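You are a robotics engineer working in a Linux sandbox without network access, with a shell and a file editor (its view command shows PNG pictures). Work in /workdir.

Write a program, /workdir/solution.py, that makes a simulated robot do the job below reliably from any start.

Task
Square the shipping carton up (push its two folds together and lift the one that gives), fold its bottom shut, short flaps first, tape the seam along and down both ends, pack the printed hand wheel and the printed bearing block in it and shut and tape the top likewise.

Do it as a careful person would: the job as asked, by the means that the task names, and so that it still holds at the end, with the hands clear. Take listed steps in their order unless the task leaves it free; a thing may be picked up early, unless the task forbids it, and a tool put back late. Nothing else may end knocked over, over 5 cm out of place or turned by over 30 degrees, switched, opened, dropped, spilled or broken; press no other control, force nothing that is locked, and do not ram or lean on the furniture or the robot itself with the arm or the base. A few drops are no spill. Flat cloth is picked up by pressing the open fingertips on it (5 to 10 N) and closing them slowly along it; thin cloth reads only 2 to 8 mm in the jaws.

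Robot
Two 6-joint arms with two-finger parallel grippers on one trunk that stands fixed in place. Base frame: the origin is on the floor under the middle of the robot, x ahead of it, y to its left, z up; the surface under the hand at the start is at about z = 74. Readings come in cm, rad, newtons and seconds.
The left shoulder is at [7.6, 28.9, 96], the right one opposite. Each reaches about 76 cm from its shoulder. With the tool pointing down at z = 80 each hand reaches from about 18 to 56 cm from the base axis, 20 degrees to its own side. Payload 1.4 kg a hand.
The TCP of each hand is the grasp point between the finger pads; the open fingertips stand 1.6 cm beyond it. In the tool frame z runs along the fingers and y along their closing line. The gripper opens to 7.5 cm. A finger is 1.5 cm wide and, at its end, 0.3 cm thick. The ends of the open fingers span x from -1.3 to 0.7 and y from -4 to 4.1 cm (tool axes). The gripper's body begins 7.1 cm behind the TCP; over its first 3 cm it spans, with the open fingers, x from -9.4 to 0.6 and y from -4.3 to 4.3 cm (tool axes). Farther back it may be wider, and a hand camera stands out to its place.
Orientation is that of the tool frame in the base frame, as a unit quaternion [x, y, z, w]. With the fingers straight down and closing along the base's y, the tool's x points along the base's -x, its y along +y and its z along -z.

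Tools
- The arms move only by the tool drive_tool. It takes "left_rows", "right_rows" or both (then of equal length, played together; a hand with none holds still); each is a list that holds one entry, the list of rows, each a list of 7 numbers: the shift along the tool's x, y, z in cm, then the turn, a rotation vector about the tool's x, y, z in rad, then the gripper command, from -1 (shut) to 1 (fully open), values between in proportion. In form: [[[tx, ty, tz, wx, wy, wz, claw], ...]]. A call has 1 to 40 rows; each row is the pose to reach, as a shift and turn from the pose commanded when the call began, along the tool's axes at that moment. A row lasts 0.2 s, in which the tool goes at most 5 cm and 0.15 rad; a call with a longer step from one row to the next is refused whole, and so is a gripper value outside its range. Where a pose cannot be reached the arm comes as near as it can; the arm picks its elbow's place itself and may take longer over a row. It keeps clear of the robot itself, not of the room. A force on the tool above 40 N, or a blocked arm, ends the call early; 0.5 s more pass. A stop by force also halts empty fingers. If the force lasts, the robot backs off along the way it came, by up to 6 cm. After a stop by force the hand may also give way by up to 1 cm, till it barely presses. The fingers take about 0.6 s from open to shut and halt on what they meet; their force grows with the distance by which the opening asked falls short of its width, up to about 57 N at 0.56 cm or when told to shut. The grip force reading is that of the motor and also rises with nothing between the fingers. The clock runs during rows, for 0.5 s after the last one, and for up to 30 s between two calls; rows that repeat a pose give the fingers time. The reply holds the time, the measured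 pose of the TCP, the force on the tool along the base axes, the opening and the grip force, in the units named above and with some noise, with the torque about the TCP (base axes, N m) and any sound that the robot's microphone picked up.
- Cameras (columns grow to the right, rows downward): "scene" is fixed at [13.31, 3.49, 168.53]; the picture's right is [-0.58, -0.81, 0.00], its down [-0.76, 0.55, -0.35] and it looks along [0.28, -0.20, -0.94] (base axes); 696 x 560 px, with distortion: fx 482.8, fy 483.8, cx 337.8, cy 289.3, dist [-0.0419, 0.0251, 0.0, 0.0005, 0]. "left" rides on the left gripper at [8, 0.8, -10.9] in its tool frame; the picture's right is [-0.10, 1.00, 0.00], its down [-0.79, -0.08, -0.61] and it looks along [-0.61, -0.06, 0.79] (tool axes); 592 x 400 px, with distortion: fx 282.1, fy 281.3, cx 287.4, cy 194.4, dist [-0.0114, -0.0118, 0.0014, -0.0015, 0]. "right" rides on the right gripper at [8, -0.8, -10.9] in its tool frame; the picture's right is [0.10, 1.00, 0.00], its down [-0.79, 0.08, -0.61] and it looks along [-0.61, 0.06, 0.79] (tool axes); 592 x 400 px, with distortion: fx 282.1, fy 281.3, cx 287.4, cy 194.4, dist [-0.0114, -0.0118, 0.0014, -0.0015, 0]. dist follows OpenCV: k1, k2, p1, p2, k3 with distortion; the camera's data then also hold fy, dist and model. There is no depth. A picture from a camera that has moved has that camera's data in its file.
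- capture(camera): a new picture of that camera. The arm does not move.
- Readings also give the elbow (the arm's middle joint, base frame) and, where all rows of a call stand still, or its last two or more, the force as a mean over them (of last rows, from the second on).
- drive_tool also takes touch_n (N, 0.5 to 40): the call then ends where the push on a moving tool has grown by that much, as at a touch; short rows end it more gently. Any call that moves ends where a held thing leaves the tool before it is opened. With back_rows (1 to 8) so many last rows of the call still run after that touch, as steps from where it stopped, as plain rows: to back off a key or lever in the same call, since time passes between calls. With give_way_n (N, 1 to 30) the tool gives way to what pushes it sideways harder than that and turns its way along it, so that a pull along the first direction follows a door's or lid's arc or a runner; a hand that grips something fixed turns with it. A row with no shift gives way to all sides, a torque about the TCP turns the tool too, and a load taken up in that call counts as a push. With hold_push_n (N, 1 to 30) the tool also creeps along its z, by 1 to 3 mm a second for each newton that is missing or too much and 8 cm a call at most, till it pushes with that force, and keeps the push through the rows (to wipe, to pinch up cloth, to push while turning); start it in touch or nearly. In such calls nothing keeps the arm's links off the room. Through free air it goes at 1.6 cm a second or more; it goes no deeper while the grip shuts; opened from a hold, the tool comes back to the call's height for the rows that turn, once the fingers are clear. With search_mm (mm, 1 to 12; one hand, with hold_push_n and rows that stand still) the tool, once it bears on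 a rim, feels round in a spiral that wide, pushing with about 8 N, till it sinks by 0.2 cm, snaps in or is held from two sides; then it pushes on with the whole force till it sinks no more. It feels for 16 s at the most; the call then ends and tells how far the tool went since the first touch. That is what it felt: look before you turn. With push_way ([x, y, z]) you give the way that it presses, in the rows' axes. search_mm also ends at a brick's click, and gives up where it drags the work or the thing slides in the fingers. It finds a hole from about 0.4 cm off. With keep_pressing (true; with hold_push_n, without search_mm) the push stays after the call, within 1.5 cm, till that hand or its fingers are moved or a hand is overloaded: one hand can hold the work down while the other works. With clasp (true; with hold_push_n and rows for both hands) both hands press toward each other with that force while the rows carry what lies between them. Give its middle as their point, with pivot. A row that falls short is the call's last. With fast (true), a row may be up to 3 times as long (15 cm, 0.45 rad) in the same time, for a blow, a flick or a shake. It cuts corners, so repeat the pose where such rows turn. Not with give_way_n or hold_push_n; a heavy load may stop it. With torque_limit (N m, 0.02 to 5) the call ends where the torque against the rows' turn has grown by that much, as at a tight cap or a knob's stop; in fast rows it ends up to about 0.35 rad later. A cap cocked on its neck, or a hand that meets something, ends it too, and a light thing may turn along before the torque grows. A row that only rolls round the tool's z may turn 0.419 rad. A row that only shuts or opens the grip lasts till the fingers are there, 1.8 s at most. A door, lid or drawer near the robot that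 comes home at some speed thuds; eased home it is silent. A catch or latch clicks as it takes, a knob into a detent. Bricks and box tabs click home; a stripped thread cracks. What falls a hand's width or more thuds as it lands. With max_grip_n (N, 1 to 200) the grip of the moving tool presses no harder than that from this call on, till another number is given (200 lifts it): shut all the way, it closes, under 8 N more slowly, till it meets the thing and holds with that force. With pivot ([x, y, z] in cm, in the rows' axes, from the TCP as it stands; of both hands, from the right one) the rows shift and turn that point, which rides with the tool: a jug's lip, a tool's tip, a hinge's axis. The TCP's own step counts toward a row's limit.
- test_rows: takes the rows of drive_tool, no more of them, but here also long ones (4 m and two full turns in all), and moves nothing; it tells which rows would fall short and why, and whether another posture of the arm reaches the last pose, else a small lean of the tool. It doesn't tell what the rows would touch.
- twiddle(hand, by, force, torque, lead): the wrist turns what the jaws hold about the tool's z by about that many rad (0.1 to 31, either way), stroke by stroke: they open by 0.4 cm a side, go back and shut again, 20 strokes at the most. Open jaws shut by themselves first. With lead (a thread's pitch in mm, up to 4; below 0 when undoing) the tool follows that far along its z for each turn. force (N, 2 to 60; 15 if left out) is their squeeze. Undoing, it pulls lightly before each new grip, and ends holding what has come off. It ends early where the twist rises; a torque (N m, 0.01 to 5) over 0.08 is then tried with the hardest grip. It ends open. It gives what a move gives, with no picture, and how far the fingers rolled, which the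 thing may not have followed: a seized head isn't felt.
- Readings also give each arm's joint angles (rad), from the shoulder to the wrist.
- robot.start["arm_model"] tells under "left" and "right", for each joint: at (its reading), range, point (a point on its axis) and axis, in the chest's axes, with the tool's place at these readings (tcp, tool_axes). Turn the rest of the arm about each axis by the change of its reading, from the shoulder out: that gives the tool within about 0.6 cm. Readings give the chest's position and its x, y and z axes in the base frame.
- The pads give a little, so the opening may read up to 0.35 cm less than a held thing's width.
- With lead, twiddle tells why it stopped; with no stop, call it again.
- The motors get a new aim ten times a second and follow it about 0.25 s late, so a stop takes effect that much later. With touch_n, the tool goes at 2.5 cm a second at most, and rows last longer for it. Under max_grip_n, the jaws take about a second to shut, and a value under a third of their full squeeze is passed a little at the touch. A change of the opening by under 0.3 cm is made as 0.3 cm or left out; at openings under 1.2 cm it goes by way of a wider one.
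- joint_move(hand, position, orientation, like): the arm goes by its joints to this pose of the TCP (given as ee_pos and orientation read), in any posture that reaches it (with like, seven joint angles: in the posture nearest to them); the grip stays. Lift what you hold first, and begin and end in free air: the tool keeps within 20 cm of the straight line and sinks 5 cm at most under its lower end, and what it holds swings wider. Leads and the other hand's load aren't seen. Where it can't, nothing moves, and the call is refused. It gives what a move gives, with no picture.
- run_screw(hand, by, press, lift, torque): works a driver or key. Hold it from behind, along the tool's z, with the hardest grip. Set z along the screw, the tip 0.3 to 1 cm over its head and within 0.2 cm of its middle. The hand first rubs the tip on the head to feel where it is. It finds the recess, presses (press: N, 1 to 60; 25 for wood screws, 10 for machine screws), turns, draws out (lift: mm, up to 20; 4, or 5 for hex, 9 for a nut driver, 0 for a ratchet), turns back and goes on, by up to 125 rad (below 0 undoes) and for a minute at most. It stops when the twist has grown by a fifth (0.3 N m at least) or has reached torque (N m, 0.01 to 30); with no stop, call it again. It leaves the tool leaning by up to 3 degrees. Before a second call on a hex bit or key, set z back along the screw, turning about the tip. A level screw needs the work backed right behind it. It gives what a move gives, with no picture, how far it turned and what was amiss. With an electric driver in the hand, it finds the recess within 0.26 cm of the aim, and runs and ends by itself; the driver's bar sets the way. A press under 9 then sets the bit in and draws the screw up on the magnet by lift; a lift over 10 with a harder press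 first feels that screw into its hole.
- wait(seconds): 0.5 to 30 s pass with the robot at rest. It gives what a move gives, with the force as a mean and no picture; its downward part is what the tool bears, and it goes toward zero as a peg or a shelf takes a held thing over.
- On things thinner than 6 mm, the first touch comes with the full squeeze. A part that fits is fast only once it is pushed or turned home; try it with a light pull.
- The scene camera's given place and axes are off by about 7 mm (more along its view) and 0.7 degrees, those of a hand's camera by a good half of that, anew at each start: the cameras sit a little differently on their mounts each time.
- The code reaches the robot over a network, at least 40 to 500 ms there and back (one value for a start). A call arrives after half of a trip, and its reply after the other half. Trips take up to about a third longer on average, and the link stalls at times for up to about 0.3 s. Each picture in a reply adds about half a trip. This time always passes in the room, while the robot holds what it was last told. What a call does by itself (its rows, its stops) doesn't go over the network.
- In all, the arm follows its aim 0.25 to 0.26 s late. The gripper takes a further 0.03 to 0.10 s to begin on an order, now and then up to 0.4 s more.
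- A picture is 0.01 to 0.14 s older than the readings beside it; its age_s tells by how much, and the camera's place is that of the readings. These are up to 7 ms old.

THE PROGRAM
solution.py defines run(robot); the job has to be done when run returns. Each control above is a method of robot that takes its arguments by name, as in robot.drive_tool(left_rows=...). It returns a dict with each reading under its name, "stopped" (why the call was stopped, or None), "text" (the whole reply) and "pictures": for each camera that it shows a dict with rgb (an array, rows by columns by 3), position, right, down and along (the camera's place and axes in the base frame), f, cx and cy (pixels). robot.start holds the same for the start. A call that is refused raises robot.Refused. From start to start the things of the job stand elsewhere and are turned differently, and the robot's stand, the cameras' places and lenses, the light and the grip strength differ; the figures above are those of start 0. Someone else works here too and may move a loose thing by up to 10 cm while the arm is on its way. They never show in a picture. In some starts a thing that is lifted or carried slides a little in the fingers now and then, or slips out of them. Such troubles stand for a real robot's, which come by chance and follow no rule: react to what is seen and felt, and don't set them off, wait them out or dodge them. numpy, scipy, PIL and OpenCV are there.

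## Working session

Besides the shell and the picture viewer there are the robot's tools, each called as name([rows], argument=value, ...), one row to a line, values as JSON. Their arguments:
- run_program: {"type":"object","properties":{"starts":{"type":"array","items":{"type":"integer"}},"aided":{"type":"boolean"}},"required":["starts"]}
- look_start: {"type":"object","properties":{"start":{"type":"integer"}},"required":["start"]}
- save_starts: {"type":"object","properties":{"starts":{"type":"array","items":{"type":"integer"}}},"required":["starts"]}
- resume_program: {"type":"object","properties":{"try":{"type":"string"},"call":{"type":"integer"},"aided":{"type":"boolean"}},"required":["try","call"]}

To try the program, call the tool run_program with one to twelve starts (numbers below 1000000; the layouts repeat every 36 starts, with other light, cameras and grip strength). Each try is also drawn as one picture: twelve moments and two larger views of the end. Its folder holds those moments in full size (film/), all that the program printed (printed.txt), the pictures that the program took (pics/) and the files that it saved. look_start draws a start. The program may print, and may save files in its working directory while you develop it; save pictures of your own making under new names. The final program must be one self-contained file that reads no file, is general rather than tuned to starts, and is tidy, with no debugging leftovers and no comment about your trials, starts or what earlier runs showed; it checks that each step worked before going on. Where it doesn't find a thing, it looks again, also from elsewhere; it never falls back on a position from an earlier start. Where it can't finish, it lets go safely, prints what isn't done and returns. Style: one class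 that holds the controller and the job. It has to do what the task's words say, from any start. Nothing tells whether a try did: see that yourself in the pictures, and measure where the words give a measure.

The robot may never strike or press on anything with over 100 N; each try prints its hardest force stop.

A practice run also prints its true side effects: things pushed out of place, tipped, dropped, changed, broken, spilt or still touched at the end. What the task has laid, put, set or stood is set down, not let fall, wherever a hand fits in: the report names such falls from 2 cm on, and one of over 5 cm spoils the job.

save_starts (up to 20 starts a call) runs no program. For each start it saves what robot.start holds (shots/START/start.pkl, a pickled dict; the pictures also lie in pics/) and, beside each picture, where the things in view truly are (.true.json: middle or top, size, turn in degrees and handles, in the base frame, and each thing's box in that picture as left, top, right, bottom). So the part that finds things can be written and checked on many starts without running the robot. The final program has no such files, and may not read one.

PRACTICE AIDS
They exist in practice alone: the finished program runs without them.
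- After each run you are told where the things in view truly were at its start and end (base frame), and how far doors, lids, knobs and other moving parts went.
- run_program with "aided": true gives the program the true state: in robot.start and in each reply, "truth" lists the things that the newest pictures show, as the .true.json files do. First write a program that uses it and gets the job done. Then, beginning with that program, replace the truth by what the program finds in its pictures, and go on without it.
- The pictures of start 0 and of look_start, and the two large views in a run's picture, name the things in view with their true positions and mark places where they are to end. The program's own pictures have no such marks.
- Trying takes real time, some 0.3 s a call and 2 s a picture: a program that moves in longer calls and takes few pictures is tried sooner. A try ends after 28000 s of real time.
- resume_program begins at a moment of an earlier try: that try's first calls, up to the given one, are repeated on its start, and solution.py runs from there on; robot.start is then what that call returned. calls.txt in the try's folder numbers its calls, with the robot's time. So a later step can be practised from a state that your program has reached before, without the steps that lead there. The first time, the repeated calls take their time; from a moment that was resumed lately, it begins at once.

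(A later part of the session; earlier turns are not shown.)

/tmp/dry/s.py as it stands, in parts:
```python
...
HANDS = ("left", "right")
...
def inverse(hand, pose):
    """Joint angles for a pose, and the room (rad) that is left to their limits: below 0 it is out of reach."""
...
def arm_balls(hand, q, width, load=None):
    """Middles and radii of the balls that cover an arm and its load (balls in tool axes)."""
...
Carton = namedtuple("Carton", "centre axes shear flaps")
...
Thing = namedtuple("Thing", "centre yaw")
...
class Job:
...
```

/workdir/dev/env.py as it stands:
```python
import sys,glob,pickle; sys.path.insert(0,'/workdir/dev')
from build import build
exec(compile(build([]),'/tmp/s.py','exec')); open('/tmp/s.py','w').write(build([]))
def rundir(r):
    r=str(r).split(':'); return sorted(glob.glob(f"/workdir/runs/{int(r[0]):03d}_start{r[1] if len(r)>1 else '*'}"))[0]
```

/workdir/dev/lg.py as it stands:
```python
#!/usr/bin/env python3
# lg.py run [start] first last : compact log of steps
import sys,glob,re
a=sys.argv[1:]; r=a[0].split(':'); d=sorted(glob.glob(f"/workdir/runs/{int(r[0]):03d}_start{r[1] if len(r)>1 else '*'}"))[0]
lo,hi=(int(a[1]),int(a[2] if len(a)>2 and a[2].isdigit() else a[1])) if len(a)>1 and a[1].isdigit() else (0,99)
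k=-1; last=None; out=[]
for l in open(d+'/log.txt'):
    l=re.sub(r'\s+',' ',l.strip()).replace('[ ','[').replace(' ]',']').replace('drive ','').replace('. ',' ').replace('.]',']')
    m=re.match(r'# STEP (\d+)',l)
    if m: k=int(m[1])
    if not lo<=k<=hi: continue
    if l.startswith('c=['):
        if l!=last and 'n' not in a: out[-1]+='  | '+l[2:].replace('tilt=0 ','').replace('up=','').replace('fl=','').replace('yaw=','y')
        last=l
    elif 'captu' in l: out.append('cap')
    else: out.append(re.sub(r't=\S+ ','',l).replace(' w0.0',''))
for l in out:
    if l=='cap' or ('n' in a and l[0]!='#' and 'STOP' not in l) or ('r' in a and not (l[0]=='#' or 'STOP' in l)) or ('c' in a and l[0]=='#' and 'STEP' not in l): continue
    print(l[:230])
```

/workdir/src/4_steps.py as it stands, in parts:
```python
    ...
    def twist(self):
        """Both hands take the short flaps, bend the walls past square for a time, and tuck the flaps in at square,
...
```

run_program(starts=[7,11,17,27,2,20,4,12], aided=true)

```text
start 7: the program ran to its end; ended at 94 s after 45 calls; force stops 0; side effects: none; picture: runs/088_start7/film.png
truly, at the start (base frame, cm): printed hand wheel middle [23.9, 12.1, 75.5], turned 75.0 degrees; shipping carton inside top [46.7, -5.4, 81.8], turned -179.0 degrees; printed bearing block middle [48.1, 9.4, 75.7], turned -25.0 degrees; red tape gun middle [41.6, -49.1, 76.9], turned 10.0 degrees; stepper driver middle [36.5, -64.0, 75.1], turned 82.0 degrees; stepper driver middle [43.9, -64.0, 75.1], turned -5.0 degrees; stepper driver middle [32.7, -69.5, 75.1], turned -90.0 degrees; stepper driver middle [40.2, -69.5, 75.1], turned -98.0 degrees; stepper driver middle [47.7, -69.5, 75.1], turned 100.0 degrees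; fan mount middle [29.2, -86.0, 74.7], turned -90.0 degrees; shipping carton back top flap middle [32.0, -18.6, 75.1], turned to 0.0 degrees (shut 90.0, open 0.0); control unit middle [43.2, -86.0, 78.6], turned -90.0 degrees; shipping carton right top flap middle [29.0, -18.3, 74.4], turned to -0.0 degrees (shut 90.0, open 0.0); shipping carton front top flap middle [47.0, -18.2, 74.2], turned to 0.0 degrees (shut 90.0, open 0.0); shipping carton left top flap middle [50.0, -17.8, 74.8], turned to 0.0 degrees (shut 90.0, open 0.0)
truly, at the end (base frame, cm): shipping carton middle [47.1, -2.2, 74.2], turned -103.0 degrees; printed hand wheel middle [32.1, 14.5, 75.5], turned 101.0 degrees; shipping carton inside top [43.0, -1.2, 81.9], turned -103.0 degrees; printed bearing block middle [54.1, 16.1, 75.7], turned -17.0 degrees; shipping carton left bottom flap middle [39.8, 2.6, 74.8], turned to 0.4 degrees (shut 90.0, open 0.0); shipping carton front bottom flap middle [38.7, -0.2, 74.2], turned to -0.0 degrees (shut 90.0, open 0.0); shipping carton left wall middle [47.8, 0.7, 74.8], turned to 2.0 degrees (shut 90.0, open 0.0); red tape gun middle [41.6, -49.1, 76.9], turned 10.0 degrees; stepper driver middle [36.5, -64.0, 75.1], turned 82.0 degrees; shipping carton back bottom flap middle [35.2, -14.8, 75.1], turned to 0.0 degrees (shut 90.0, open 0.0); stepper driver middle [43.9, -64.0, 75.1], turned -5.0 degrees; shipping carton left top flap middle [55.8, -1.2, 74.8], turned to 0.0 degrees (shut 90.0, open 0.0); stepper driver middle [32.7, -69.5, 75.1], turned -90.0 degrees; shipping carton front top flap middle [55.5, -4.2, 74.2], turned to 0.0 degrees (shut 90.0, open 0.0); stepper driver middle [40.2, -69.5, 75.1], turned -98.0 degrees; shipping carton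 right bottom flap middle [34.9, -17.8, 74.4], turned to 0.0 degrees (shut 90.0, open 0.0)
truly, parts that move: shipping carton back top flap turns from 90 (shut) to 0 (open) degrees: 0 at the start, 0 to 0.6 on the way, 0.5 at the end; shipping carton right top flap turns from 90 (shut) to 0 (open) degrees: -0 at the start, -0 to -0 on the way, -0 at the end; shipping carton front top flap turns from 90 (shut) to 0 (open) degrees: 0 at the start, 0 to 0 on the way, 0 at the end; shipping carton left top flap turns from 90 (shut) to 0 (open) degrees: 0 at the start, 0 to 0 on the way, 0 at the end; shipping carton back wall turns from 90 (shut) to 0 (open) degrees: 178 at the start, 178 to 178 on the way, 178 at the end; shipping carton back bottom flap turns from 90 (shut) to 0 (open) degrees: 0 at the start, 0 to 0 on the way, 0 at the end; shipping carton left wall turns from 90 (shut) to 0 (open) degrees: 2 at the start, 2 to 2 on the way, 2 at the end; shipping carton front bottom flap turns from 90 (shut) to 0 (open) degrees: 0 at the start, 0 to 0 on the way, -0 at the end
edge 19.5 side 21.0 foot 61.1 gun Thing(centre=array([ 41.6, -49.1,  76.9]), yaw=10.0)
st 42,-7,-25 44,-3,-13 [44] drive t=93.6 l4 [30.  13.  82.5] F[ 1.1 -0.3  0.4] w3.4  STOP stopped in row 4 (left hand): the held thing left the tool; the commanded pose is now the measured one
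        c=[45.3 -9.5 74.7] up=+b yaw=-14 tilt=0 sh=3 fl=0 -0 0 0|0 0 - 0
FAIL 2 slide call 44: Trouble('stopped in row 4 (left hand): the held thing left the tool; the commanded pose is now the measured one') @ slide:710 > make_room:705 > clear_away:609 > store:588 > pick:560 > follow:320 > play:1388 > play:307

start 11: the program ran to its end; ended at 563 s after 227 calls; force stops 0; side effects: post carton back bottom is still touched; post carton front bottom is still touched; tape gun is still touched; picture: runs/088_start11/film.png
truly, at the start (base frame, cm): shipping carton middle [48.9, -16.6, 74.2], turned -58.0 degrees; printed hand wheel middle [44.5, 3.3, 75.5], turned -166.0 degrees; shipping carton inside top [45.4, -18.8, 81.8], turned -58.0 degrees; printed bearing block middle [67.0, 3.2, 75.7], turned -149.0 degrees; shipping carton left bottom flap middle [40.3, -18.4, 74.8], turned to 0.0 degrees (shut 90.0, open 0.0); shipping carton front bottom flap middle [41.6, -21.2, 74.2], turned to 0.0 degrees (shut 90.0, open 0.0); shipping carton left wall middle [47.3, -14.0, 74.8], turned to 2.0 degrees (shut 90.0, open 0.0); shipping carton back bottom flap middle [49.6, -33.8, 75.1], turned to 0.0 degrees (shut 90.0, open 0.0); shipping carton left top flap middle [54.3, -9.6, 74.8], turned to 0.0 degrees (shut 90.0, open 0.0); shipping carton back wall middle [56.9, -29.2, 75.1], turned to 178.0 degrees (shut 90.0, open 0.0); shipping carton front top flap middle [56.2, -12.0, 74.2], turned to 0.0 degrees (shut 90.0, open 0.0); shipping carton back top flap middle [64.2, -24.6, 75.1], turned to 0.0 degrees (shut 90.0, open 0.0)
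truly, at the end (base frame, cm): shipping carton middle [42.2, -10.2, 86.4], turned -26.0 degrees; printed hand wheel middle [55.7, 6.9, 75.5], turned 169.0 degrees; shipping carton inside top [45.6, -3.3, 90.6], turned -26.0 degrees; printed bearing block middle [67.0, 3.2, 75.7], turned -149.0 degrees; shipping carton right bottom flap middle [51.9, -6.4, 90.2], turned to 98.6 degrees (shut 90.0, open 0.0); shipping carton back bottom flap middle [47.5, 0.0, 91.2], turned to 90.8 degrees (shut 90.0, open 0.0); shipping carton front bottom flap middle [43.9, -6.8, 91.2], turned to 90.6 degrees (shut 90.0, open 0.0); red tape gun middle [27.4, 5.5, 99.1], turned -24.0 degrees; shipping carton back wall middle [49.2, 3.4, 86.4], turned to 91.0 degrees (shut 90.0, open 0.0); shipping carton left bottom flap middle [39.5, -0.4, 90.5], turned to 95.6 degrees (shut 90.0, open 0.0); shipping carton left wall middle [36.1, 1.4, 86.4], turned to 89.0 degrees (shut 90.0, open 0.0); shipping carton back top flap middle [49.2, 3.4, 77.8], turned to 1.3 degrees (shut 90.0, open 0.0); shipping carton front top flap middle [42.2, -10.2, 77.8], turned to 0.5 degrees (shut 90.0, open 0.0); shipping carton left top flap middle [36.1, 1.4, 78.2], turned to -1.2 degrees (shut 90.0, open 0.0); carton leaflet middle [87.5, -17.7, 87.3], turned -96.0 degrees
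truly, parts that move: shipping carton left bottom flap turns from 90 (shut) to 0 (open) degrees: 0 at the start, 0 to 159.5 on the way, 95.6 at the end; shipping carton front bottom flap turns from 90 (shut) to 0 (open) degrees: 0 at the start, -1.9 to 90.7 on the way, 90.6 at the end; shipping carton left wall turns from 90 (shut) to 0 (open) degrees: 2 at the start, 2 to 133.7 on the way, 89 at the end; shipping carton back bottom flap turns from 90 (shut) to 0 (open) degrees: 0 at the start, -6.7 to 90.8 on the way, 90.8 at the end; shipping carton left top flap turns from 90 (shut) to 0 (open) degrees: 0 at the start, -2 to 0 on the way, -1.2 at the end; shipping carton back wall turns from 90 (shut) to 0 (open) degrees: 178 at the start, 46.3 to 178 on the way, 91 at the end; shipping carton front top flap turns from 90 (shut) to 0 (open) degrees: 0 at the start, -5.1 to 9.4 on the way, 0.5 at the end; shipping carton back top flap turns from 90 (shut) to 0 (open) degrees: 0 at the start, -0.3 to 7.2 on the way, 1.3 at the end
edge 34.0 side 10.25 foot 71.0 gun Thing(centre=array([ 58.9, -56.9,  76.9]), yaw=31.0)
st 46,-3,-22 47,-1,-19 FAIL 10 tape call 226: Trouble('the tape does not take on the end wall') @ tape:1219 > tape_wall:1241

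start 17: the program ran to its end; ended at 1170 s after 419 calls; force stops 0; side effects: none; picture: runs/088_start17/film.png
truly, at the start (base frame, cm): shipping carton middle [44.7, -24.8, 74.2], turned -83.0 degrees; printed hand wheel middle [38.3, 1.7, 75.5], turned 49.0 degrees; shipping carton inside top [40.6, -25.4, 81.8], turned -83.0 degrees; printed bearing block middle [54.2, 0.3, 75.7], turned 75.0 degrees; shipping carton left bottom flap middle [36.2, -22.9, 74.8], turned to 0.0 degrees (shut 90.0, open 0.0); shipping carton front bottom flap middle [36.2, -25.9, 74.2], turned to 0.0 degrees (shut 90.0, open 0.0); shipping carton back bottom flap middle [38.1, -40.8, 75.1], turned to 0.0 degrees (shut 90.0, open 0.0); shipping carton left wall middle [44.4, -21.9, 74.8], turned to 2.0 degrees (shut 90.0, open 0.0); shipping carton back wall middle [46.6, -39.7, 75.1], turned to 178.0 degrees (shut 90.0, open 0.0); shipping carton left top flap middle [52.5, -20.8, 74.8], turned to 0.0 degrees (shut 90.0, open 0.0); shipping carton front top flap middle [53.3, -23.8, 74.2], turned to 0.0 degrees (shut 90.0, open 0.0); shipping carton back top flap middle [55.2, -38.6, 75.1], turned to 0.0 degrees (shut 90.0, open 0.0)
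truly, at the end (base frame, cm): shipping carton middle [40.8, -16.9, 79.0], turned 152.0 degrees; printed hand wheel middle [45.6, -7.8, 75.9], turned -63.0 degrees; shipping carton inside top [44.4, -10.1, 74.8], turned 152.0 degrees; printed bearing block middle [44.9, -14.2, 76.4], turned -28.0 degrees; red tape gun middle [49.2, -61.3, 76.9], turned 9.0 degrees; stepper driver middle [41.5, -74.0, 75.1], turned 82.0 degrees; stepper driver middle [48.9, -74.0, 75.1], turned -5.0 degrees; stepper driver middle [45.2, -79.5, 75.1], turned -98.0 degrees; stepper driver middle [52.7, -79.5, 75.1], turned 100.0 degrees; control unit middle [48.2, -96.0, 78.6], turned -90.0 degrees; control board leaflet middle [73.6, -96.0, 87.3], turned -90.0 degrees
truly, parts that move: shipping carton left bottom flap turns from 90 (shut) to 0 (open) degrees: 0 at the start, 0 to 159.8 on the way, 89.7 at the end; shipping carton front bottom flap turns from 90 (shut) to 0 (open) degrees: 0 at the start, -2.5 to 90.7 on the way, 90 at the end; shipping carton back bottom flap turns from 90 (shut) to 0 (open) degrees: 0 at the start, -7 to 90.6 on the way, 90.1 at the end; shipping carton left wall turns from 90 (shut) to 0 (open) degrees: 2 at the start, 2 to 134.1 on the way, 89.1 at the end; shipping carton back wall turns from 90 (shut) to 0 (open) degrees: 178 at the start, 45.9 to 178 on the way, 90.9 at the end; shipping carton left top flap turns from 90 (shut) to 0 (open) degrees: 0 at the start, -8 to 157.3 on the way, 96.1 at the end; shipping carton front top flap turns from 90 (shut) to 0 (open) degrees: 0 at the start, -3.4 to 90.6 on the way, 90.6 at the end; shipping carton back top flap turns from 90 (shut) to 0 (open) degrees: 0 at the start, -0.7 to 90.5 on the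 way, 90.5 at the end
edge 25.2 side 9.0 foot 62.2 gun Thing(centre=array([ 49. , -60.4,  76.9]), yaw=13.0)
st 42,-7,-25 45,-9,-25 MOVED block pack block [-7.3 -0.5  0. ]
[402] drive t=1121.2 r13 [ 26.1   2.7 109.5] F[-0.6  0.7 -6. ] w2.19 heard: snap
  # TEXT right hand out of reach, approached as far as the arm can: row 10 (row 10: the arm would meet the other arm; short by 1.3 cm and 0.017 rad)
DONE 22 419 t 1169 real 1485

start 27: the program ran to its end; ended at 483 s after 168 calls; force stops 0; side effects: post carton back bottom is still touched; post carton front bottom is still touched; picture: runs/088_start27/film.png
truly, at the start (base frame, cm): shipping carton middle [43.2, -5.5, 74.2], turned -90.0 degrees; printed hand wheel middle [33.0, 9.2, 75.5], turned 38.0 degrees; shipping carton inside top [39.0, -5.5, 81.8], turned -90.0 degrees; printed bearing block middle [57.3, 16.7, 75.7], turned 49.0 degrees; shipping carton back bottom flap middle [34.6, -20.5, 75.1], turned to 0.0 degrees (shut 90.0, open 0.0); shipping carton front bottom flap middle [34.6, -5.5, 74.2], turned to 0.0 degrees (shut 90.0, open 0.0); shipping carton left bottom flap middle [35.0, -2.5, 74.8], turned to 0.0 degrees (shut 90.0, open 0.0); shipping carton back wall middle [43.2, -20.5, 75.1], turned to 178.0 degrees (shut 90.0, open 0.0); shipping carton left wall middle [43.2, -2.5, 74.8], turned to 2.0 degrees (shut 90.0, open 0.0); shipping carton back top flap middle [51.8, -20.5, 75.1], turned to 0.0 degrees (shut 90.0, open 0.0); shipping carton front top flap middle [51.8, -5.5, 74.2], turned to 0.0 degrees (shut 90.0, open 0.0); shipping carton left top flap middle [51.4, -2.5, 74.8], turned to 0.0 degrees (shut 90.0, open 0.0); red tape gun middle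 [46.6, -44.1, 76.9], turned 10.0 degrees
truly, at the end (base frame, cm): shipping carton middle [38.3, -16.1, 86.4], turned -24.0 degrees; printed hand wheel middle [30.3, 16.5, 75.5], turned 8.0 degrees; printed bearing block middle [57.0, 18.7, 75.7], turned 31.0 degrees; shipping carton left bottom flap middle [35.3, -6.4, 90.7], turned to 91.6 degrees (shut 90.0, open 0.0); shipping carton front bottom flap middle [39.9, -12.6, 91.6], turned to 84.6 degrees (shut 90.0, open 0.0); shipping carton back bottom flap middle [43.3, -5.6, 91.8], turned to 81.4 degrees (shut 90.0, open 0.0); shipping carton left wall middle [31.9, -4.7, 86.4], turned to 88.8 degrees (shut 90.0, open 0.0); shipping carton back wall middle [44.9, -2.2, 86.4], turned to 91.2 degrees (shut 90.0, open 0.0); shipping carton right bottom flap middle [47.9, -11.9, 90.6], turned to 93.6 degrees (shut 90.0, open 0.0); shipping carton left top flap middle [31.9, -4.7, 78.2], turned to -0.3 degrees (shut 90.0, open 0.0); shipping carton front top flap middle [38.4, -15.9, 77.8], turned to 2.0 degrees (shut 90.0, open 0.0); shipping carton back top flap middle [44.9, -2.2, 77.8], turned to -0.1 degrees (shut 90.0, open 0.0); red tape gun middle [68.8, -23.8, 76.9], turned 104.0 degrees; carton leaflet middle [82.0, -15.0, 87.3], turned -80.0 degrees
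truly, parts that move: shipping carton back bottom flap turns from 90 (shut) to 0 (open) degrees: 0 at the start, -9.2 to 90.4 on the way, 81.4 at the end; shipping carton front bottom flap turns from 90 (shut) to 0 (open) degrees: 0 at the start, -3.2 to 90.5 on the way, 84.6 at the end; shipping carton left bottom flap turns from 90 (shut) to 0 (open) degrees: 0 at the start, 0 to 155.5 on the way, 91.6 at the end; shipping carton back wall turns from 90 (shut) to 0 (open) degrees: 178 at the start, 48.8 to 178 on the way, 91.2 at the end; shipping carton left wall turns from 90 (shut) to 0 (open) degrees: 2 at the start, 2 to 131.2 on the way, 88.8 at the end; shipping carton back top flap turns from 90 (shut) to 0 (open) degrees: 0 at the start, -0.3 to 2.8 on the way, -0.1 at the end; shipping carton front top flap turns from 90 (shut) to 0 (open) degrees: 0 at the start, -0.4 to 5.7 on the way, 2 at the end; shipping carton left top flap turns from 90 (shut) to 0 (open) degrees: 0 at the start, -0.3 to 1.1 on the way, -0.3 at the end
edge 24.5 side 24.25 foot 61.5 gun Thing(centre=array([ 46.6, -44.1,  76.9]), yaw=10.0)
st 42,-7,-25 44,-1,-13 [167] drive t=483.0 r6 [ 51.5 -26.4 110. ] F[-1.3  1.1 -0.1] w0.0 heard: thud STOP stopped in row 6 (right hand): the held thing left the tool; the commanded pose is now the measured one
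        c=[41.6 -9.1 86.4] up=-t yaw=156 tilt=0 sh=89 fl=92 85 - 81|-0 2 - -0
FAIL 10 tape call 167: Trouble('stopped in row 6 (right hand): the held thing left the tool; the commanded pose is now the measured one') @ tape:1208 > feel_for_carton:1254 > follow:320 > play:1388 > play:307

start 2: the program ran to its end; ended at 1038 s after 403 calls; force stops 0; side effects: post carton back top is still touched; post carton front top is still touched; tape gun is still touched; picture: runs/088_start2/film.png
truly, at the start (base frame, cm): shipping carton middle [40.9, -0.9, 74.2], turned -79.0 degrees; printed hand wheel middle [60.6, 23.9, 75.5], turned 101.0 degrees; shipping carton inside top [36.7, -1.8, 81.8], turned -79.0 degrees; printed bearing block middle [36.4, 21.2, 75.7], turned 141.0 degrees; shipping carton front bottom flap middle [32.4, -2.6, 74.2], turned to 0.0 degrees (shut 90.0, open 0.0); shipping carton back bottom flap middle [35.3, -17.3, 75.1], turned to 0.0 degrees (shut 90.0, open 0.0); shipping carton left bottom flap middle [32.2, 0.4, 74.8], turned to 0.0 degrees (shut 90.0, open 0.0); shipping carton back wall middle [43.8, -15.6, 75.1], turned to 178.0 degrees (shut 90.0, open 0.0); shipping carton left wall middle [40.3, 2.0, 74.8], turned to 2.0 degrees (shut 90.0, open 0.0); shipping carton front top flap middle [49.3, 0.8, 74.2], turned to 0.0 degrees (shut 90.0, open 0.0); shipping carton left top flap middle [48.3, 3.7, 74.8], turned to 0.0 degrees (shut 90.0, open 0.0); shipping carton back top flap middle [52.3, -13.9, 75.1], turned to 0.0 degrees (shut 90.0, open 0.0); red tape gun middle [44.3, -34.9, 76.9], turned 5.0 degrees; carton leaflet middle [67.1, -2.8, 87.3], turned -87.0 degrees
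truly, at the end (base frame, cm): printed hand wheel middle [49.2, -8.2, 76.2], turned 49.0 degrees; shipping carton back top flap middle [45.9, -5.9, 83.8], turned to 90.6 degrees (shut 90.0, open 0.0); shipping carton front top flap middle [43.3, -13.2, 83.8], turned to 90.5 degrees (shut 90.0, open 0.0); red tape gun middle [24.7, -1.5, 92.6], turned -23.0 degrees; shipping carton back wall middle [47.4, -2.3, 79.0], turned to 91.0 degrees (shut 90.0, open 0.0); shipping carton right wall middle [34.7, -5.6, 79.0], turned to 89.0 degrees (shut 90.0, open 0.0); carton leaflet middle [69.9, -2.2, 87.3], turned -86.0 degrees; stepper driver middle [48.9, -54.0, 75.1], turned -5.0 degrees
truly, parts that move: shipping carton front bottom flap turns from 90 (shut) to 0 (open) degrees: 0 at the start, -1.9 to 90.7 on the way, 90.5 at the end; shipping carton back bottom flap turns from 90 (shut) to 0 (open) degrees: 0 at the start, -6.1 to 90.7 on the way, 90.5 at the end; shipping carton left bottom flap turns from 90 (shut) to 0 (open) degrees: 0 at the start, 0 to 159.4 on the way, 89.9 at the end; shipping carton back wall turns from 90 (shut) to 0 (open) degrees: 178 at the start, 45 to 178 on the way, 91 at the end; shipping carton left wall turns from 90 (shut) to 0 (open) degrees: 2 at the start, 2 to 135 on the way, 89 at the end; shipping carton front top flap turns from 90 (shut) to 0 (open) degrees: 0 at the start, -0.6 to 90.6 on the way, 90.5 at the end; shipping carton left top flap turns from 90 (shut) to 0 (open) degrees: 0 at the start, -5.4 to 157.4 on the way, 95.8 at the end; shipping carton back top flap turns from 90 (shut) to 0 (open) degrees: 0 at the start, -2.3 to 90.6 on the way, 90.6 at the end
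edge 25.25 side 31.25 foot 62.2 gun Thing(centre=array([ 44.3, -34.9,  76.9]), yaw=5.0)
st 42,-8,-25 45,-8,-25 FAIL 20 tape call 402: Trouble('a pose is out of reach') @ tape:1219 > tape_wall:1236 > <genexpr>:1236 > roll:1404 > roll:1151 > follow:320 > play:1388 > play:284

start 20: the program ran to its end; ended at 1257 s after 437 calls; force stops 0; side effects: none; picture: runs/088_start20/film.png
truly, at the start (base frame, cm): shipping carton middle [42.9, -26.7, 74.2], turned -1.0 degrees; printed hand wheel middle [48.8, -9.9, 75.5], turned 41.0 degrees; shipping carton inside top [42.8, -30.9, 81.8], turned -1.0 degrees; printed bearing block middle [35.8, 3.7, 75.7], turned 122.0 degrees; shipping carton left wall middle [39.8, -26.6, 74.8], turned to 2.0 degrees (shut 90.0, open 0.0); shipping carton left bottom flap middle [39.7, -34.9, 74.8], turned to 0.0 degrees (shut 90.0, open 0.0); shipping carton front bottom flap middle [42.7, -35.3, 74.2], turned to 0.0 degrees (shut 90.0, open 0.0); shipping carton left top flap middle [40.0, -18.4, 74.8], turned to 0.0 degrees (shut 90.0, open 0.0); shipping carton front top flap middle [43.0, -18.1, 74.2], turned to 0.0 degrees (shut 90.0, open 0.0); red tape gun middle [47.7, -49.5, 76.9], turned 14.0 degrees; shipping carton back wall middle [57.8, -26.9, 75.1], turned to 178.0 degrees (shut 90.0, open 0.0); shipping carton back bottom flap middle [57.7, -35.6, 75.1], turned to 0.0 degrees (shut 90.0, open 0.0); shipping carton back top flap middle [58.0, -18.3, 75.1], turned to 0.0 degrees (shut 90.0, open 0.0); shipping carton right top flap middle [61.0, -18.7, 74.4], turned to -0.0 degrees (shut 90.0, open 0.0)
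truly, at the end (base frame, cm): shipping carton middle [41.9, -17.3, 79.0], turned 155.0 degrees; printed bearing block middle [48.0, -14.4, 76.4], turned 157.0 degrees; red tape gun middle [48.1, -49.3, 76.9], turned 12.0 degrees; stepper driver middle [41.5, -74.0, 75.1], turned 82.0 degrees; stepper driver middle [48.9, -74.0, 75.1], turned -5.0 degrees; shipping carton front top flap middle [43.5, -13.9, 83.8], turned to 90.5 degrees (shut 90.0, open 0.0); shipping carton front bottom flap middle [43.5, -13.9, 74.2], turned to 90.0 degrees (shut 90.0, open 0.0); shipping carton left wall middle [54.8, -14.9, 79.0], turned to 89.8 degrees (shut 90.0, open 0.0); shipping carton left top flap middle [51.4, -13.3, 83.1], turned to 95.2 degrees (shut 90.0, open 0.0); control unit middle [48.2, -96.0, 78.6], turned -90.0 degrees; carton leaflet middle [81.0, -29.0, 87.3], turned -92.0 degrees
truly, parts that move: shipping carton left wall turns from 90 (shut) to 0 (open) degrees: 2 at the start, 2 to 135 on the way, 89.8 at the end; shipping carton left bottom flap turns from 90 (shut) to 0 (open) degrees: 0 at the start, -0.6 to 158.3 on the way, 89.8 at the end; shipping carton front bottom flap turns from 90 (shut) to 0 (open) degrees: 0 at the start, -0.8 to 90.6 on the way, 90 at the end; shipping carton left top flap turns from 90 (shut) to 0 (open) degrees: 0 at the start, -8.2 to 155.4 on the way, 95.2 at the end; shipping carton front top flap turns from 90 (shut) to 0 (open) degrees: 0 at the start, -6.6 to 90.6 on the way, 90.5 at the end; shipping carton back wall turns from 90 (shut) to 0 (open) degrees: 178 at the start, 45 to 178 on the way, 90.2 at the end; shipping carton back bottom flap turns from 90 (shut) to 0 (open) degrees: 0 at the start, -8.2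 to 90.7 on the way, 90.1 at the end; shipping carton back top flap turns from 90 (shut) to 0 (open) degrees: 0 at the start, -1 to 90.7 on the way, 90.7 at the end
edge 25.0 side 8.75 foot 62.0 gun Thing(centre=array([ 47.7, -49.5,  76.9]), yaw=14.0)
st 42,-7,-25 45,-9,-25 DONE 22 437 t 1256 real 1601

start 4: the program ran to its end; ended at 304 s after 108 calls; force stops 0; side effects: post carton right bottom is still touched; picture: runs/088_start4/film.png
truly, at the start (base frame, cm): shipping carton middle [44.4, -4.4, 74.2], turned -90.0 degrees; printed hand wheel middle [36.5, 17.6, 75.5], turned 164.0 degrees; shipping carton inside top [40.2, -4.4, 81.8], turned -90.0 degrees; printed bearing block middle [44.9, 16.7, 75.7], turned -101.0 degrees; shipping carton front bottom flap middle [35.8, -4.4, 74.2], turned to 0.0 degrees (shut 90.0, open 0.0); shipping carton left bottom flap middle [36.1, -1.4, 74.8], turned to 0.0 degrees (shut 90.0, open 0.0); shipping carton back bottom flap middle [35.9, -19.4, 75.1], turned to 0.0 degrees (shut 90.0, open 0.0); shipping carton left wall middle [44.4, -1.4, 74.8], turned to 2.0 degrees (shut 90.0, open 0.0); shipping carton back wall middle [44.5, -19.4, 75.1], turned to 178.0 degrees (shut 90.0, open 0.0); shipping carton left top flap middle [52.6, -1.3, 74.8], turned to 0.0 degrees (shut 90.0, open 0.0); shipping carton front top flap middle [53.0, -4.4, 74.2], turned to 0.0 degrees (shut 90.0, open 0.0); shipping carton back top flap middle [53.1, -19.3, 75.1], turned to 0.0 degrees (shut 90.0, open 0.0); red tape gun middle [43.6, -39.4, 76.9], turned 14.0 degrees
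truly, at the end (base frame, cm): shipping carton middle [33.1, -18.4, 86.5], turned -18.0 degrees; printed hand wheel middle [58.9, 22.5, 75.5], turned 157.0 degrees; printed bearing block middle [27.9, 21.4, 75.7], turned -19.0 degrees; shipping carton right bottom flap middle [43.9, -13.9, 94.7], turned to 12.7 degrees (shut 90.0, open 0.0); shipping carton right wall middle [44.8, -14.1, 86.6], turned to 96.5 degrees (shut 90.0, open 0.0); shipping carton front bottom flap middle [33.1, -18.4, 95.1], turned to -0.2 degrees (shut 90.0, open 0.0); shipping carton back bottom flap middle [36.1, -3.4, 95.1], turned to 1.0 degrees (shut 90.0, open 0.0); shipping carton back wall middle [36.2, -3.3, 86.5], turned to 83.5 degrees (shut 90.0, open 0.0); shipping carton right top flap middle [44.9, -14.1, 78.3], turned to -0.6 degrees (shut 90.0, open 0.0); shipping carton front top flap middle [33.2, -18.4, 77.8], turned to -0.3 degrees (shut 90.0, open 0.0); shipping carton back top flap middle [36.2, -3.4, 77.9], turned to 0.7 degrees (shut 90.0, open 0.0); shipping carton left bottom flap middle [23.7, -7.4, 94.6], turned to -11.3 degrees (shut 90.0, open 0.0); shipping carton left wall middle [24.5, -7.6, 86.4], turned to 96.5 degrees (shut 90.0, open 0.0); shipping carton left top flap middle [24.4, -7.6, 78.1], turned to -1.3 degrees (shut 90.0, open 0.0); carton leaflet middle [76.5, -12.0, 87.3], turned -91.0 degrees
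truly, parts that move: shipping carton front bottom flap turns from 90 (shut) to 0 (open) degrees: 0 at the start, -0.2 to 0.1 on the way, -0.2 at the end; shipping carton left bottom flap turns from 90 (shut) to 0 (open) degrees: 0 at the start, -11.3 to 10.6 on the way, -11.3 at the end; shipping carton back bottom flap turns from 90 (shut) to 0 (open) degrees: 0 at the start, -6.7 to 10.9 on the way, 1 at the end; shipping carton left wall turns from 90 (shut) to 0 (open) degrees: 2 at the start, 2 to 135 on the way, 96.5 at the end; shipping carton back wall turns from 90 (shut) to 0 (open) degrees: 178 at the start, 45 to 178 on the way, 83.5 at the end; shipping carton left top flap turns from 90 (shut) to 0 (open) degrees: 0 at the start, -2.6 to 0 on the way, -1.3 at the end; shipping carton front top flap turns from 90 (shut) to 0 (open) degrees: 0 at the start, -0.5 to 10.4 on the way, -0.3 at the end; shipping carton back top flap turns from 90 (shut) to 0 (open) degrees: 0 at the start, 0 to 1.3 on the way, 0.7 at the end
edge 23.5 side 26.0 foot 66.0 gun Thing(centre=array([ 43.6, -39.4,  76.9]), yaw=14.0)
st 42,-8,-25 45,0,-13 MOVED block slide [ 8.7 -2.1  0. ]
[90] drive t=201.1 r5 [ 48.9 -11.4  96.9] F[2.6 1.5 2. ] w4.46 
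  # TEXT right hand out of reach, approached as far as the arm can: row 1 (row 1: the arm can't take that pose from this posture; short by 0.0 cm and 0.087 rad)
[103] drive t=290.7 l31 [41.1  0.  97.8] F[-3.4  7.5 -1.5] w3.82 r31 [ 40.9 -15.2  97.3] F[-2.2 -5.6  0.6] w3.82 
  # TEXT left hand out of reach, approached as far as the arm can: row 6 (row 6: the arm would meet the other arm; short by 0.4 cm and 0.0 rad)
DRIFT fold short left 3.6 0.04
DRIFT fold short right 4.1 0.07
MOVED carton fold short [-7.4 -8.8  0. ]
FAIL 6 fold short call 107: Trouble('a pose is out of reach') @ <lambda>:1314 > fold:993 > fold:991 > travel:1391 > travel:404

start 12: the program ran to its end; ended at 1109 s after 417 calls; force stops 0; side effects: none; picture: runs/088_start12/film.png
truly, at the start (base frame, cm): shipping carton middle [49.9, -3.8, 74.2], turned -90.0 degrees; printed hand wheel middle [44.3, 23.8, 75.5], turned -159.0 degrees; shipping carton inside top [45.7, -3.9, 81.8], turned -90.0 degrees; printed bearing block middle [57.7, 13.1, 75.7], turned 100.0 degrees; shipping carton back bottom flap middle [41.3, -18.9, 75.1], turned to 0.0 degrees (shut 90.0, open 0.0); shipping carton front bottom flap middle [41.2, -3.9, 74.2], turned to 0.0 degrees (shut 90.0, open 0.0); shipping carton left bottom flap middle [41.6, -0.9, 74.8], turned to 0.0 degrees (shut 90.0, open 0.0); shipping carton back wall middle [50.0, -18.8, 75.1], turned to 178.0 degrees (shut 90.0, open 0.0); shipping carton left wall middle [49.8, -0.8, 74.8], turned to 2.0 degrees (shut 90.0, open 0.0); shipping carton back top flap middle [58.6, -18.8, 75.1], turned to 0.0 degrees (shut 90.0, open 0.0); shipping carton front top flap middle [58.5, -3.8, 74.2], turned to 0.0 degrees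 (shut 90.0, open 0.0); shipping carton left top flap middle [58.1, -0.8, 74.8], turned to 0.0 degrees (shut 90.0, open 0.0); red tape gun middle [52.6, -42.8, 76.9], turned 6.0 degrees
truly, at the end (base frame, cm): shipping carton middle [48.9, 5.5, 79.0], turned -18.0 degrees; printed hand wheel middle [43.3, -3.4, 76.2], turned 1.0 degrees; shipping carton inside top [46.5, -1.7, 74.8], turned -18.0 degrees; red tape gun middle [52.9, -43.0, 76.9], turned 5.0 degrees; stepper driver middle [46.5, -54.0, 75.1], turned 82.0 degrees; stepper driver middle [53.9, -54.0, 75.1], turned -5.0 degrees; stepper driver middle [42.7, -59.5, 75.1], turned -90.0 degrees; stepper driver middle [50.2, -59.5, 75.1], turned -98.0 degrees; stepper driver middle [57.7, -59.5, 75.1], turned 100.0 degrees; control unit middle [53.2, -76.0, 78.6], turned -90.0 degrees; fan mount middle [39.2, -76.0, 74.7], turned -90.0 degrees; shipping carton back wall middle [44.4, -9.2, 79.0], turned to 91.4 degrees (shut 90.0, open 0.0); shipping carton back top flap middle [45.6, -5.5, 83.8], turned to 90.2 degrees (shut 90.0, open 0.0); shipping carton back bottom flap middle [45.6, -5.5, 74.2], turned to 90.0 degrees (shut 90.0, open 0.0); shipping carton right wall middle [56.8, -5.1, 79.0], turned to 88.6 degrees (shut 90.0, open 0.0); shipping carton right top flap middle [53.2, -4.0, 83.4], turned to 90.9 degrees (shut 90.0, open 0.0)
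truly, parts that move: shipping carton back bottom flap turns from 90 (shut) to 0 (open) degrees: 0 at the start, -8.1 to 90.6 on the way, 90 at the end; shipping carton front bottom flap turns from 90 (shut) to 0 (open) degrees: 0 at the start, -1.8 to 90.5 on the way, 90.1 at the end; shipping carton left bottom flap turns from 90 (shut) to 0 (open) degrees: 0 at the start, -1 to 157.4 on the way, 89.9 at the end; shipping carton back wall turns from 90 (shut) to 0 (open) degrees: 178 at the start, 45 to 178 on the way, 91.4 at the end; shipping carton left wall turns from 90 (shut) to 0 (open) degrees: 2 at the start, 2 to 135 on the way, 88.6 at the end; shipping carton back top flap turns from 90 (shut) to 0 (open) degrees: 0 at the start, -1.9 to 90.4 on the way, 90.2 at the end; shipping carton front top flap turns from 90 (shut) to 0 (open) degrees: 0 at the start, -2.9 to 90.4 on the way, 90.4 at the end; shipping carton left top flap turns from 90 (shut) to 0 (open) degrees: 0 at the start, -8.8 to 143.1 on the way, 91.2 at the end
edge 30.2 side 30.0 foot 67.2 gun Thing(centre=array([ 52.6, -42.8,  76.9]), yaw=6.0)
st 43,-7,-25 48,-1,-19 MOVED gun put gun back [1.9 0.3 0. ]
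DONE 22 417 t 1108 real 1435
```

```bash
cd /workdir && python3 dev/lg.py 88:4 5 6 | cut -c1-200; python3 dev/lg.py 88:12 5 5 | cut -c1-200 | tail -7; python3 dev/lg.py 88:7 2 2 | tail -8 | cut -c1-150
```

```text
# STEP 5 square
[94] l28 [46.1 4.1 101.7] F[0.8 0.1 -0.1] w5.98 r28 [45.2 -17 101.7] F[-2 -0.1 -0.4] w5.95  | [48.3 -7.8 86.4] -t y88 sh=59 0 0 -1 1|-1 1 - 1
# SEEN c=[48.3 -7.8 86.4] up=-t yaw=88 tilsh=59 fl=0 0 -1 1|-1 1 - 1 WANT c=[48.3 -7.7 86.6] up=-t yaw=89 tilsh=59 fl=0 0|0 0
[96] l5 [47.6 3.4 97.3] F[-0.1 -0.5 1.4] w5.98 r5 [46.8 -17.7 97.3] F[0.1 0.5 0.3] w5.95
[97] l5 [47.7 3.4 97.2] F[-1.6 0.3 -1] w0.29 r5 [46.8 -17.7 97.2] F[2.5 0.8 1.7] w0.29  | [48.2 -8.2 86.4] -t y89 sh=59 0 0 -1 1|-1 1 - 1
[98] l17 [46 1.7 97.6] F[-3.7 4.6 -2.8] w0.29 r17 [36.7 -17.1 97.4] F[3.8 -0.4 6.2] w0.29  | [42.8 -7.7 86.6] -t y65 tilt=1 sh=135 1 0 2 1|-1 3 - 1
[99] wait t=255.0
[100] wait t=284.5  | [42.7 -7.7 86.5] -t y65 tilt=1 sh=135 1 0 2 1|-1 3 - 1
[101] l8 [41.1 3 97.3] F[3 -1.3 3.3] w0.29 r8 [41.3 -18.2 97.2] F[-3.7 -0.3 3.7] w0.29  | [42.4 -7.8 86.4] -t y91 sh=92 -1 0 0 1|-1 -0 - 1
[102] l5 [41.1 3.1 97.3] F[0.7 0.4 -0.3] w3.79 r5 [41.4 -18.2 97.2] F[0.2 0.4 2] w3.79
[103] l31 [41.1 0 97.8] F[-3.4 7.5 -1.5] w3.82 r31 [40.9 -15.2 97.3] F[-2.2 -5.6 0.6] w3.82
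# TEXT left hand out of reach, approached as far as the arm can: row 6 (row 6: the arm would meet the other arm; short by 0.4 cm and 0.0 rad)  | [42.5 -7.9 86.4] -t y92 sh=89 11 0 11 1|-1 -0 - 1
[104] l24 [6.7 71.8 85] F[0.5 -3.8 -0.4] w3.79  | [42 -2 86.4] -t y97 sh=90 -11 0 -1 1|-1 -0 - 1
cap  | [42 -2 86.4] -t y97 sh=90 -11 0 -1 1|-1 -0 -1 1
# SEEN c=[42 -2 86.4] up=-t yaw=97 tilsh=90 fl=-11 0 -1 1|-1 -0 -1 1 WANT c=[42 -7.8 86.6] up=-t yaw=90 tilsh=90 fl=50 0|0 0
# STEP 6 fold short
[106] l26 [40.4 10.7 94.6] F[2.3 -1.3 -0.5] w1.49 r26 [43.7 -14.2 94.2] F[-1.5 0 0.2] w3.36  | [34.6 -10.8 86.5] -t y162 sh=96 -11 -0 13 1|-1 -0 -1 1
# DRIFT left 3.6 0.04
# DRIFT right 4.1 0.07
cap  | [34.6 -10.9 86.5] -t y162 tilt=1 sh=96 -11 -0 13 1|-1 -0 - 1
# SEEN c=[34.6 -10.9 86.5] up=-t yaw=162 tilsh=96 fl=-11 -0 13 1|-1 -0 - 1 WANT c=[42 -2 86.6] up=-t yaw=97 tilsh=90 fl=50 0|0 0
[89] wait t=259.9  | [42.8 -7.8 86.8] -t y63 tilt=1 sh=135 1 0 -0 1|-1 1 0 1
[90] l8 [42.5 3.8 97.5] F[3 -2.8 4.3] w0.26 r8 [42.6 -18 97.2] F[-1.4 -0.6 0] w0.3  | [43.5 -7.6 86.5] -t y91 tilt=1 sh=91 -1 0 0 1|-1 3 0 0
[91] l5 [42.3 3.8 97.4] F[0 0.2 0.2] w3.8 r5 [42.3 -17.8 97.1] F[-1.6 -0.8 0.4] w3.8  | [43.6 -7.6 86.4] -t y91 sh=91 -1 0 0 1|-1 2 0 0
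[92] l32 [42.2 0.1 101.7] F[3.7 -3.2 1.6] w3.8 r32 [42.6 -14.2 102] F[-2.9 -2 -2.4] w3.8  | [43.6 -7.3 86.4] -t y91 sh=88 47 0 49 -0|-1 1 0 0
[93] l8 [46.5 19.1 98.1] F[3.8 -1.1 1.9] w3.8 r8 [37.9 -29.9 97.9] F[-2.9 -0.7 -1.1] w3.8
cap  | [43.7 -7.3 86.4] -t y91 sh=88 47 0 49 -0|-1 1 0 0
# SEEN c=[43.7 -7.3 86.4] up=-t yaw=91 tilsh=88 fl=47 0 49 -0|-1 1 0 0 WANT c=[43.2 -7 86.6] up=-t yaw=90 tilsh=90 fl=50 0|0 0
[37] l11 [48.1 30 97.8] F[0.6 0.2 -0.6] r11 [48.1 -30.2 86] F[-3.5 0.1 -0.4]
# SEEN c=[45.3 -9.5 74.7] up=+b yaw=-14 tilsh=3 fl=0 -0 0 0|0 0 - 0 WANT c=[45.5 -10.5 74.5] up=+b yaw=0 tilsh=3 fl=0 0|0 0
[39] r9 [30.1 -48 97] F[1.3 -1.1 0.8]
[40] l9 [28.9 12.5 82.5] F[-0.5 0.6 0.5] w7.49
[42] l6 [29.9 12.9 76.7] F[-1 0.2 0.9] w7.49
[43] l5 [30 13 76.5] F[-0.4 0.1 0.3] w5.02
[44] l4 [30 13 82.5] F[1.1 -0.3 0.4] w3.4 STOP stopped in row 4 (left hand): the held thing left the tool; the commanded pose is now the measured one
cap  | [45.3 -9.6 74.6] +b y-14 tilt=1 sh=3 0 -0 0 0|0 0 - -
```

```bash
cd /workdir && cat > /tmp/t.py <<'EOF'
exec(open('/workdir/dev/env.py').read())
for st in (4,12,17,20,27,11,2):
    d=rundir(f"88:{st}"); n,S=pickle.load(open(d+'/state05.pkl','rb'))
    j=Job.__new__(Job); j.__dict__.update(S); j.carton=Carton(*j.carton); j.things={k:Thing(*t) for k,t in j.things.items()}
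    rec=[]
    j.reading=lambda h:j.aim[h]
    j.travel=lambda *a,**k:None; j.moved=lambda:False; j.pinch=lambda *a:None; j.wait=lambda *a:None; j.grip=lambda *a:None; j.see_carton=lambda:None
    j.follow=lambda ways,**k:rec.append(ways)
    j.twist(); w=rec[-1]; out=[]
    for a,b in zip(w['left'],w['right']):
        qa,qb=inverse('left',a)[0],inverse('right',b)[0]
        A,ra=arm_balls('left',qa,3.8); B,rb=arm_balls('right',qb,3.8)
        D=np.linalg.norm(A[:,None]-B,axis=-1)-ra[:,None]-rb; i=np.unravel_index(D.argmin(),D.shape); out.append(f"{D.min():.1f}({i[0]},{i[1]})")
    print(st,'tilt',[round(np.degrees(np.arccos(-w[h][0][1][2,2]))) for h in HANDS],w['left'][0][0],*out)
EOF
python3 /tmp/t.py; grep -rh "TEXT" runs/0[5-8]*/log.txt | sed 's/[0-9.]\+/N/g' | sort | uniq -c | sort -rn | cut -c1-220| head
```

```text
4 tilt [30, 30] [41.2  1.  98.1] 4.1(11,11) 0.5(11,11) 1.8(11,11) 2.0(33,27) 2.3(33,27) 3.1(31,25) 4.9(31,25) 2.5(33,27) 3.6(34,28) 4.0(11,11)
12 tilt [40, 20] [42.2  1.8 97.9] 6.3(11,9) 3.2(11,9) 2.0(35,28) 2.1(33,27) 2.3(33,27) 3.1(31,25) 4.9(31,25) 2.5(33,27) 3.7(33,27) 5.9(35,28)
17 tilt [40, 20] [41.  -4.2 97.9] 6.2(11,10) 3.0(11,10) 2.0(35,28) 2.0(33,27) 2.3(33,27) 3.1(31,25) 5.0(31,25) 2.4(33,27) 3.7(33,27) 5.9(35,28)
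20 tilt [40, 20] [41.  -4.2 97.9] 6.2(11,10) 3.0(11,10) 2.0(35,28) 2.0(33,27) 2.3(33,27) 3.1(31,25) 5.0(31,25) 2.4(33,27) 3.7(33,27) 5.9(35,28)
27 tilt [30, 20] [41.2  1.8 98.1] 4.8(11,11) 1.5(11,11) 2.0(34,28) 2.0(33,27) 2.3(33,27) 3.1(31,25) 4.9(31,25) 2.5(33,27) 3.6(34,28) 4.8(11,11)
11 tilt [40, 20] [44.  -1.2 97.9] 6.4(11,9) 3.3(11,9) 2.0(35,28) 2.0(33,27) 2.3(33,27) 3.1(31,25) 4.9(31,25) 2.4(33,27) 3.7(33,27) 5.9(35,28)
2 tilt [40, 30] [41.   0.5 97.9] 4.9(11,11) 1.7(11,11) 2.0(34,28) 2.0(33,27) 2.4(33,27) 3.1(31,25) 4.9(31,25) 2.5(33,27) 3.6(34,28) 4.8(11,11)
      6   # TEXT right hand out of reach, approached as far as the arm can: row N (row N: the arm would meet the robot's body; short by N cm and N rad)
      4   # TEXT right hand out of reach, approached as far as the arm can: row N (row N: the arm can't take that pose from this posture; short by N cm and N rad)
      3   # TEXT left hand out of reach, approached as far as the arm can: row N (row N: the arm would meet the other arm; short by N cm and N rad)
      1   # TEXT right hand out of reach, approached as far as the arm can: row N (row N: the arm would meet the other arm; short by N cm and N rad)
```

```bash
cd /workdir && python3 dev/lg.py 88:27 10 10 | cut -c1-130; echo; python3 dev/lg.py 73:27 0 22 | grep -B5 -A1 "STOP\|thud" | cut -c1-150 | head -30; grep -c . runs/073_start27/log.txt; grep "STEP" runs/073_start27/log.txt | tail -1
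```

```text
# STEP 10 tape
[151] l11 [30.1 48.1 97.1] F[2.1 0.7 1.8] w1.54  | [41.3 -8.6 86.4] -t y156 sh=88 - 53 94 -|- 0 0 -
[152] r27 [34.7 -47.4 84.3] F[1.2 -1 -0.6] w6.47
cap  | [41.3 -8.5 86.4] -t y156 sh=88 91 53 94 -|- 0 - -
[154] r8 [35.4 -46.8 76.5] F[0.1 0 0.7] w6.47  | [41.3 -8.5 86.4] -t y155 sh=-272 91 53 94 -|-0 0 - -
[155] r5 [35.4 -46.8 76.4] F[0 -1.1 3.6] w2.18
[156] r7 [35.7 -46.7 83.5] F[-1.3 0.9 -4.3] w2.18  | [41.3 -8.5 86.4] -t y156 sh=88 91 53 94 -|- 0 - -
[157] l17 [37.9 -6.8 100.1] F[-1.7 1.8 -0.7] w7.5  | [41.3 -8.5 86.4] -t y156 sh=88 91 53 94 53|-0 0 - -
cap  | [41.3 -8.5 86.4] -t y156 sh=87 91 53 - 53|-0 0 - 2
# SEEN c=[41.3 -8.5 86.4] up=-t yaw=156 tilsh=87 fl=91 53 - 53|-0 0 - 2 WANT c=[41.3 -8.5 86.6] up=-t yaw=156 tilsh=88 fl=90 53|0 
[159] l15 [36.7 -5.6 92.2] F[-1.4 2 20.7] w5.01  | [41 -8.3 86.4] -t y156 sh=89 92 90 - 86|-0 1 - 0
[160] r40 [47.9 -24.1 113.1] F[-0.3 -0.5 -4.8] w2.18  | [41 -8.4 86.4] -t y156 sh=89 92 90 - 86|-0 2 - 0
[161] r10 [47.3 -18.1 117.7] F[0.7 0 -3.5] w2.18
[162] r4 [47.2 -18.1 115.9] F[2.7 0.2 -2.5] w2.18
# ROLL [7.5 -7 3.2] 86 [0 0 0] read [7.7 -6.7 3.2] true~ [8.2 -6.7 3.3] off [0 0 0]
[163] r5 [47 -18.4 113.5] F[3.5 -0.7 1.5] w2.18  | [41 -8.4 86.4] -t y156 sh=89 92 90 - 86|-0 2 - -0
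# ROLL [7.5 -7 1.2] 86 [-0 -0 -3.5] read [7.2 -7.1 1] true~ [7.6 -7 1.1] off [0 0 0]
# FEEL [0 0 -0.2]
[164] r6 [44.5 -24.5 115.4] F[-3.8 4.8 -7.4] w2.18
[165] r9 [44.4 -24.5 109.6] F[0.5 -0.6 -3.7] w2.18
# ROLL [7.5 -13.8 -3] 86 [0 0 0] read [7.8 -13.8 -3] true~ [8.1 -13.3 -2.7] off [0 0 -0.2]
[166] r5 [45.1 -21.9 109.8] F[2 -4.6 -2.1] w2.18  | [41 -8.4 86.4] -t y156 sh=89 92 90 - 86|-0 2 - 0
# ROLL [7.5 -11.3 -3] 86 [0 2.5 0] read [7.6 -10.8 -2.9] true~ [8 -10.9 -3] off [0 0 -0.2]
# FEEL [0 0.5 -0.2]
[167] r6 [51.5 -26.4 110] F[-1.3 1.1 -0.1] heard: thud STOP stopped in row 6 (right hand): the held thing left the tool; the comma
cap  | [41.6 -9.1 86.4] -t y156 sh=89 92 85 94 81|-0 2 - -0

[405] l20 [40.1 -1.8 92.8] F[-1.3 0.9 -0.2] w7.5  | [43.4 -2.8 79] +t y163 sh=89 - 90 90 90|92 53 94 53
cap  | [43.4 -2.8 79] +t y163 sh=89 - - - 90|92 53 94 53
# SEEN c=[43.4 -2.8 79] up=+t yaw=163 tilsh=89 fl=- - - 90|92 53 94 53 WANT c=[43.4 -2.8 79] up=+t yaw=163 tilsh=89 fl=90 90|90 53
[407] l15 [38.5 -0.3 84.6] F[-3.4 3.7 22.9] w5.01  | [43.3 -2.7 79] +t y163 sh=89 - - - 90|92 85 94 90
[408] r40 [52.7 -28.7 118.8] F[-1.7 0.3 -5.3] w2.18
[409] r13 [52.7 -17.3 116.3] F[-0.4 0.4 -1.3] heard: thud STOP stopped in row 11 (left hand): the force on the tool passed its limit at 40 N (the read
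885
  # STEP 20 tape
```

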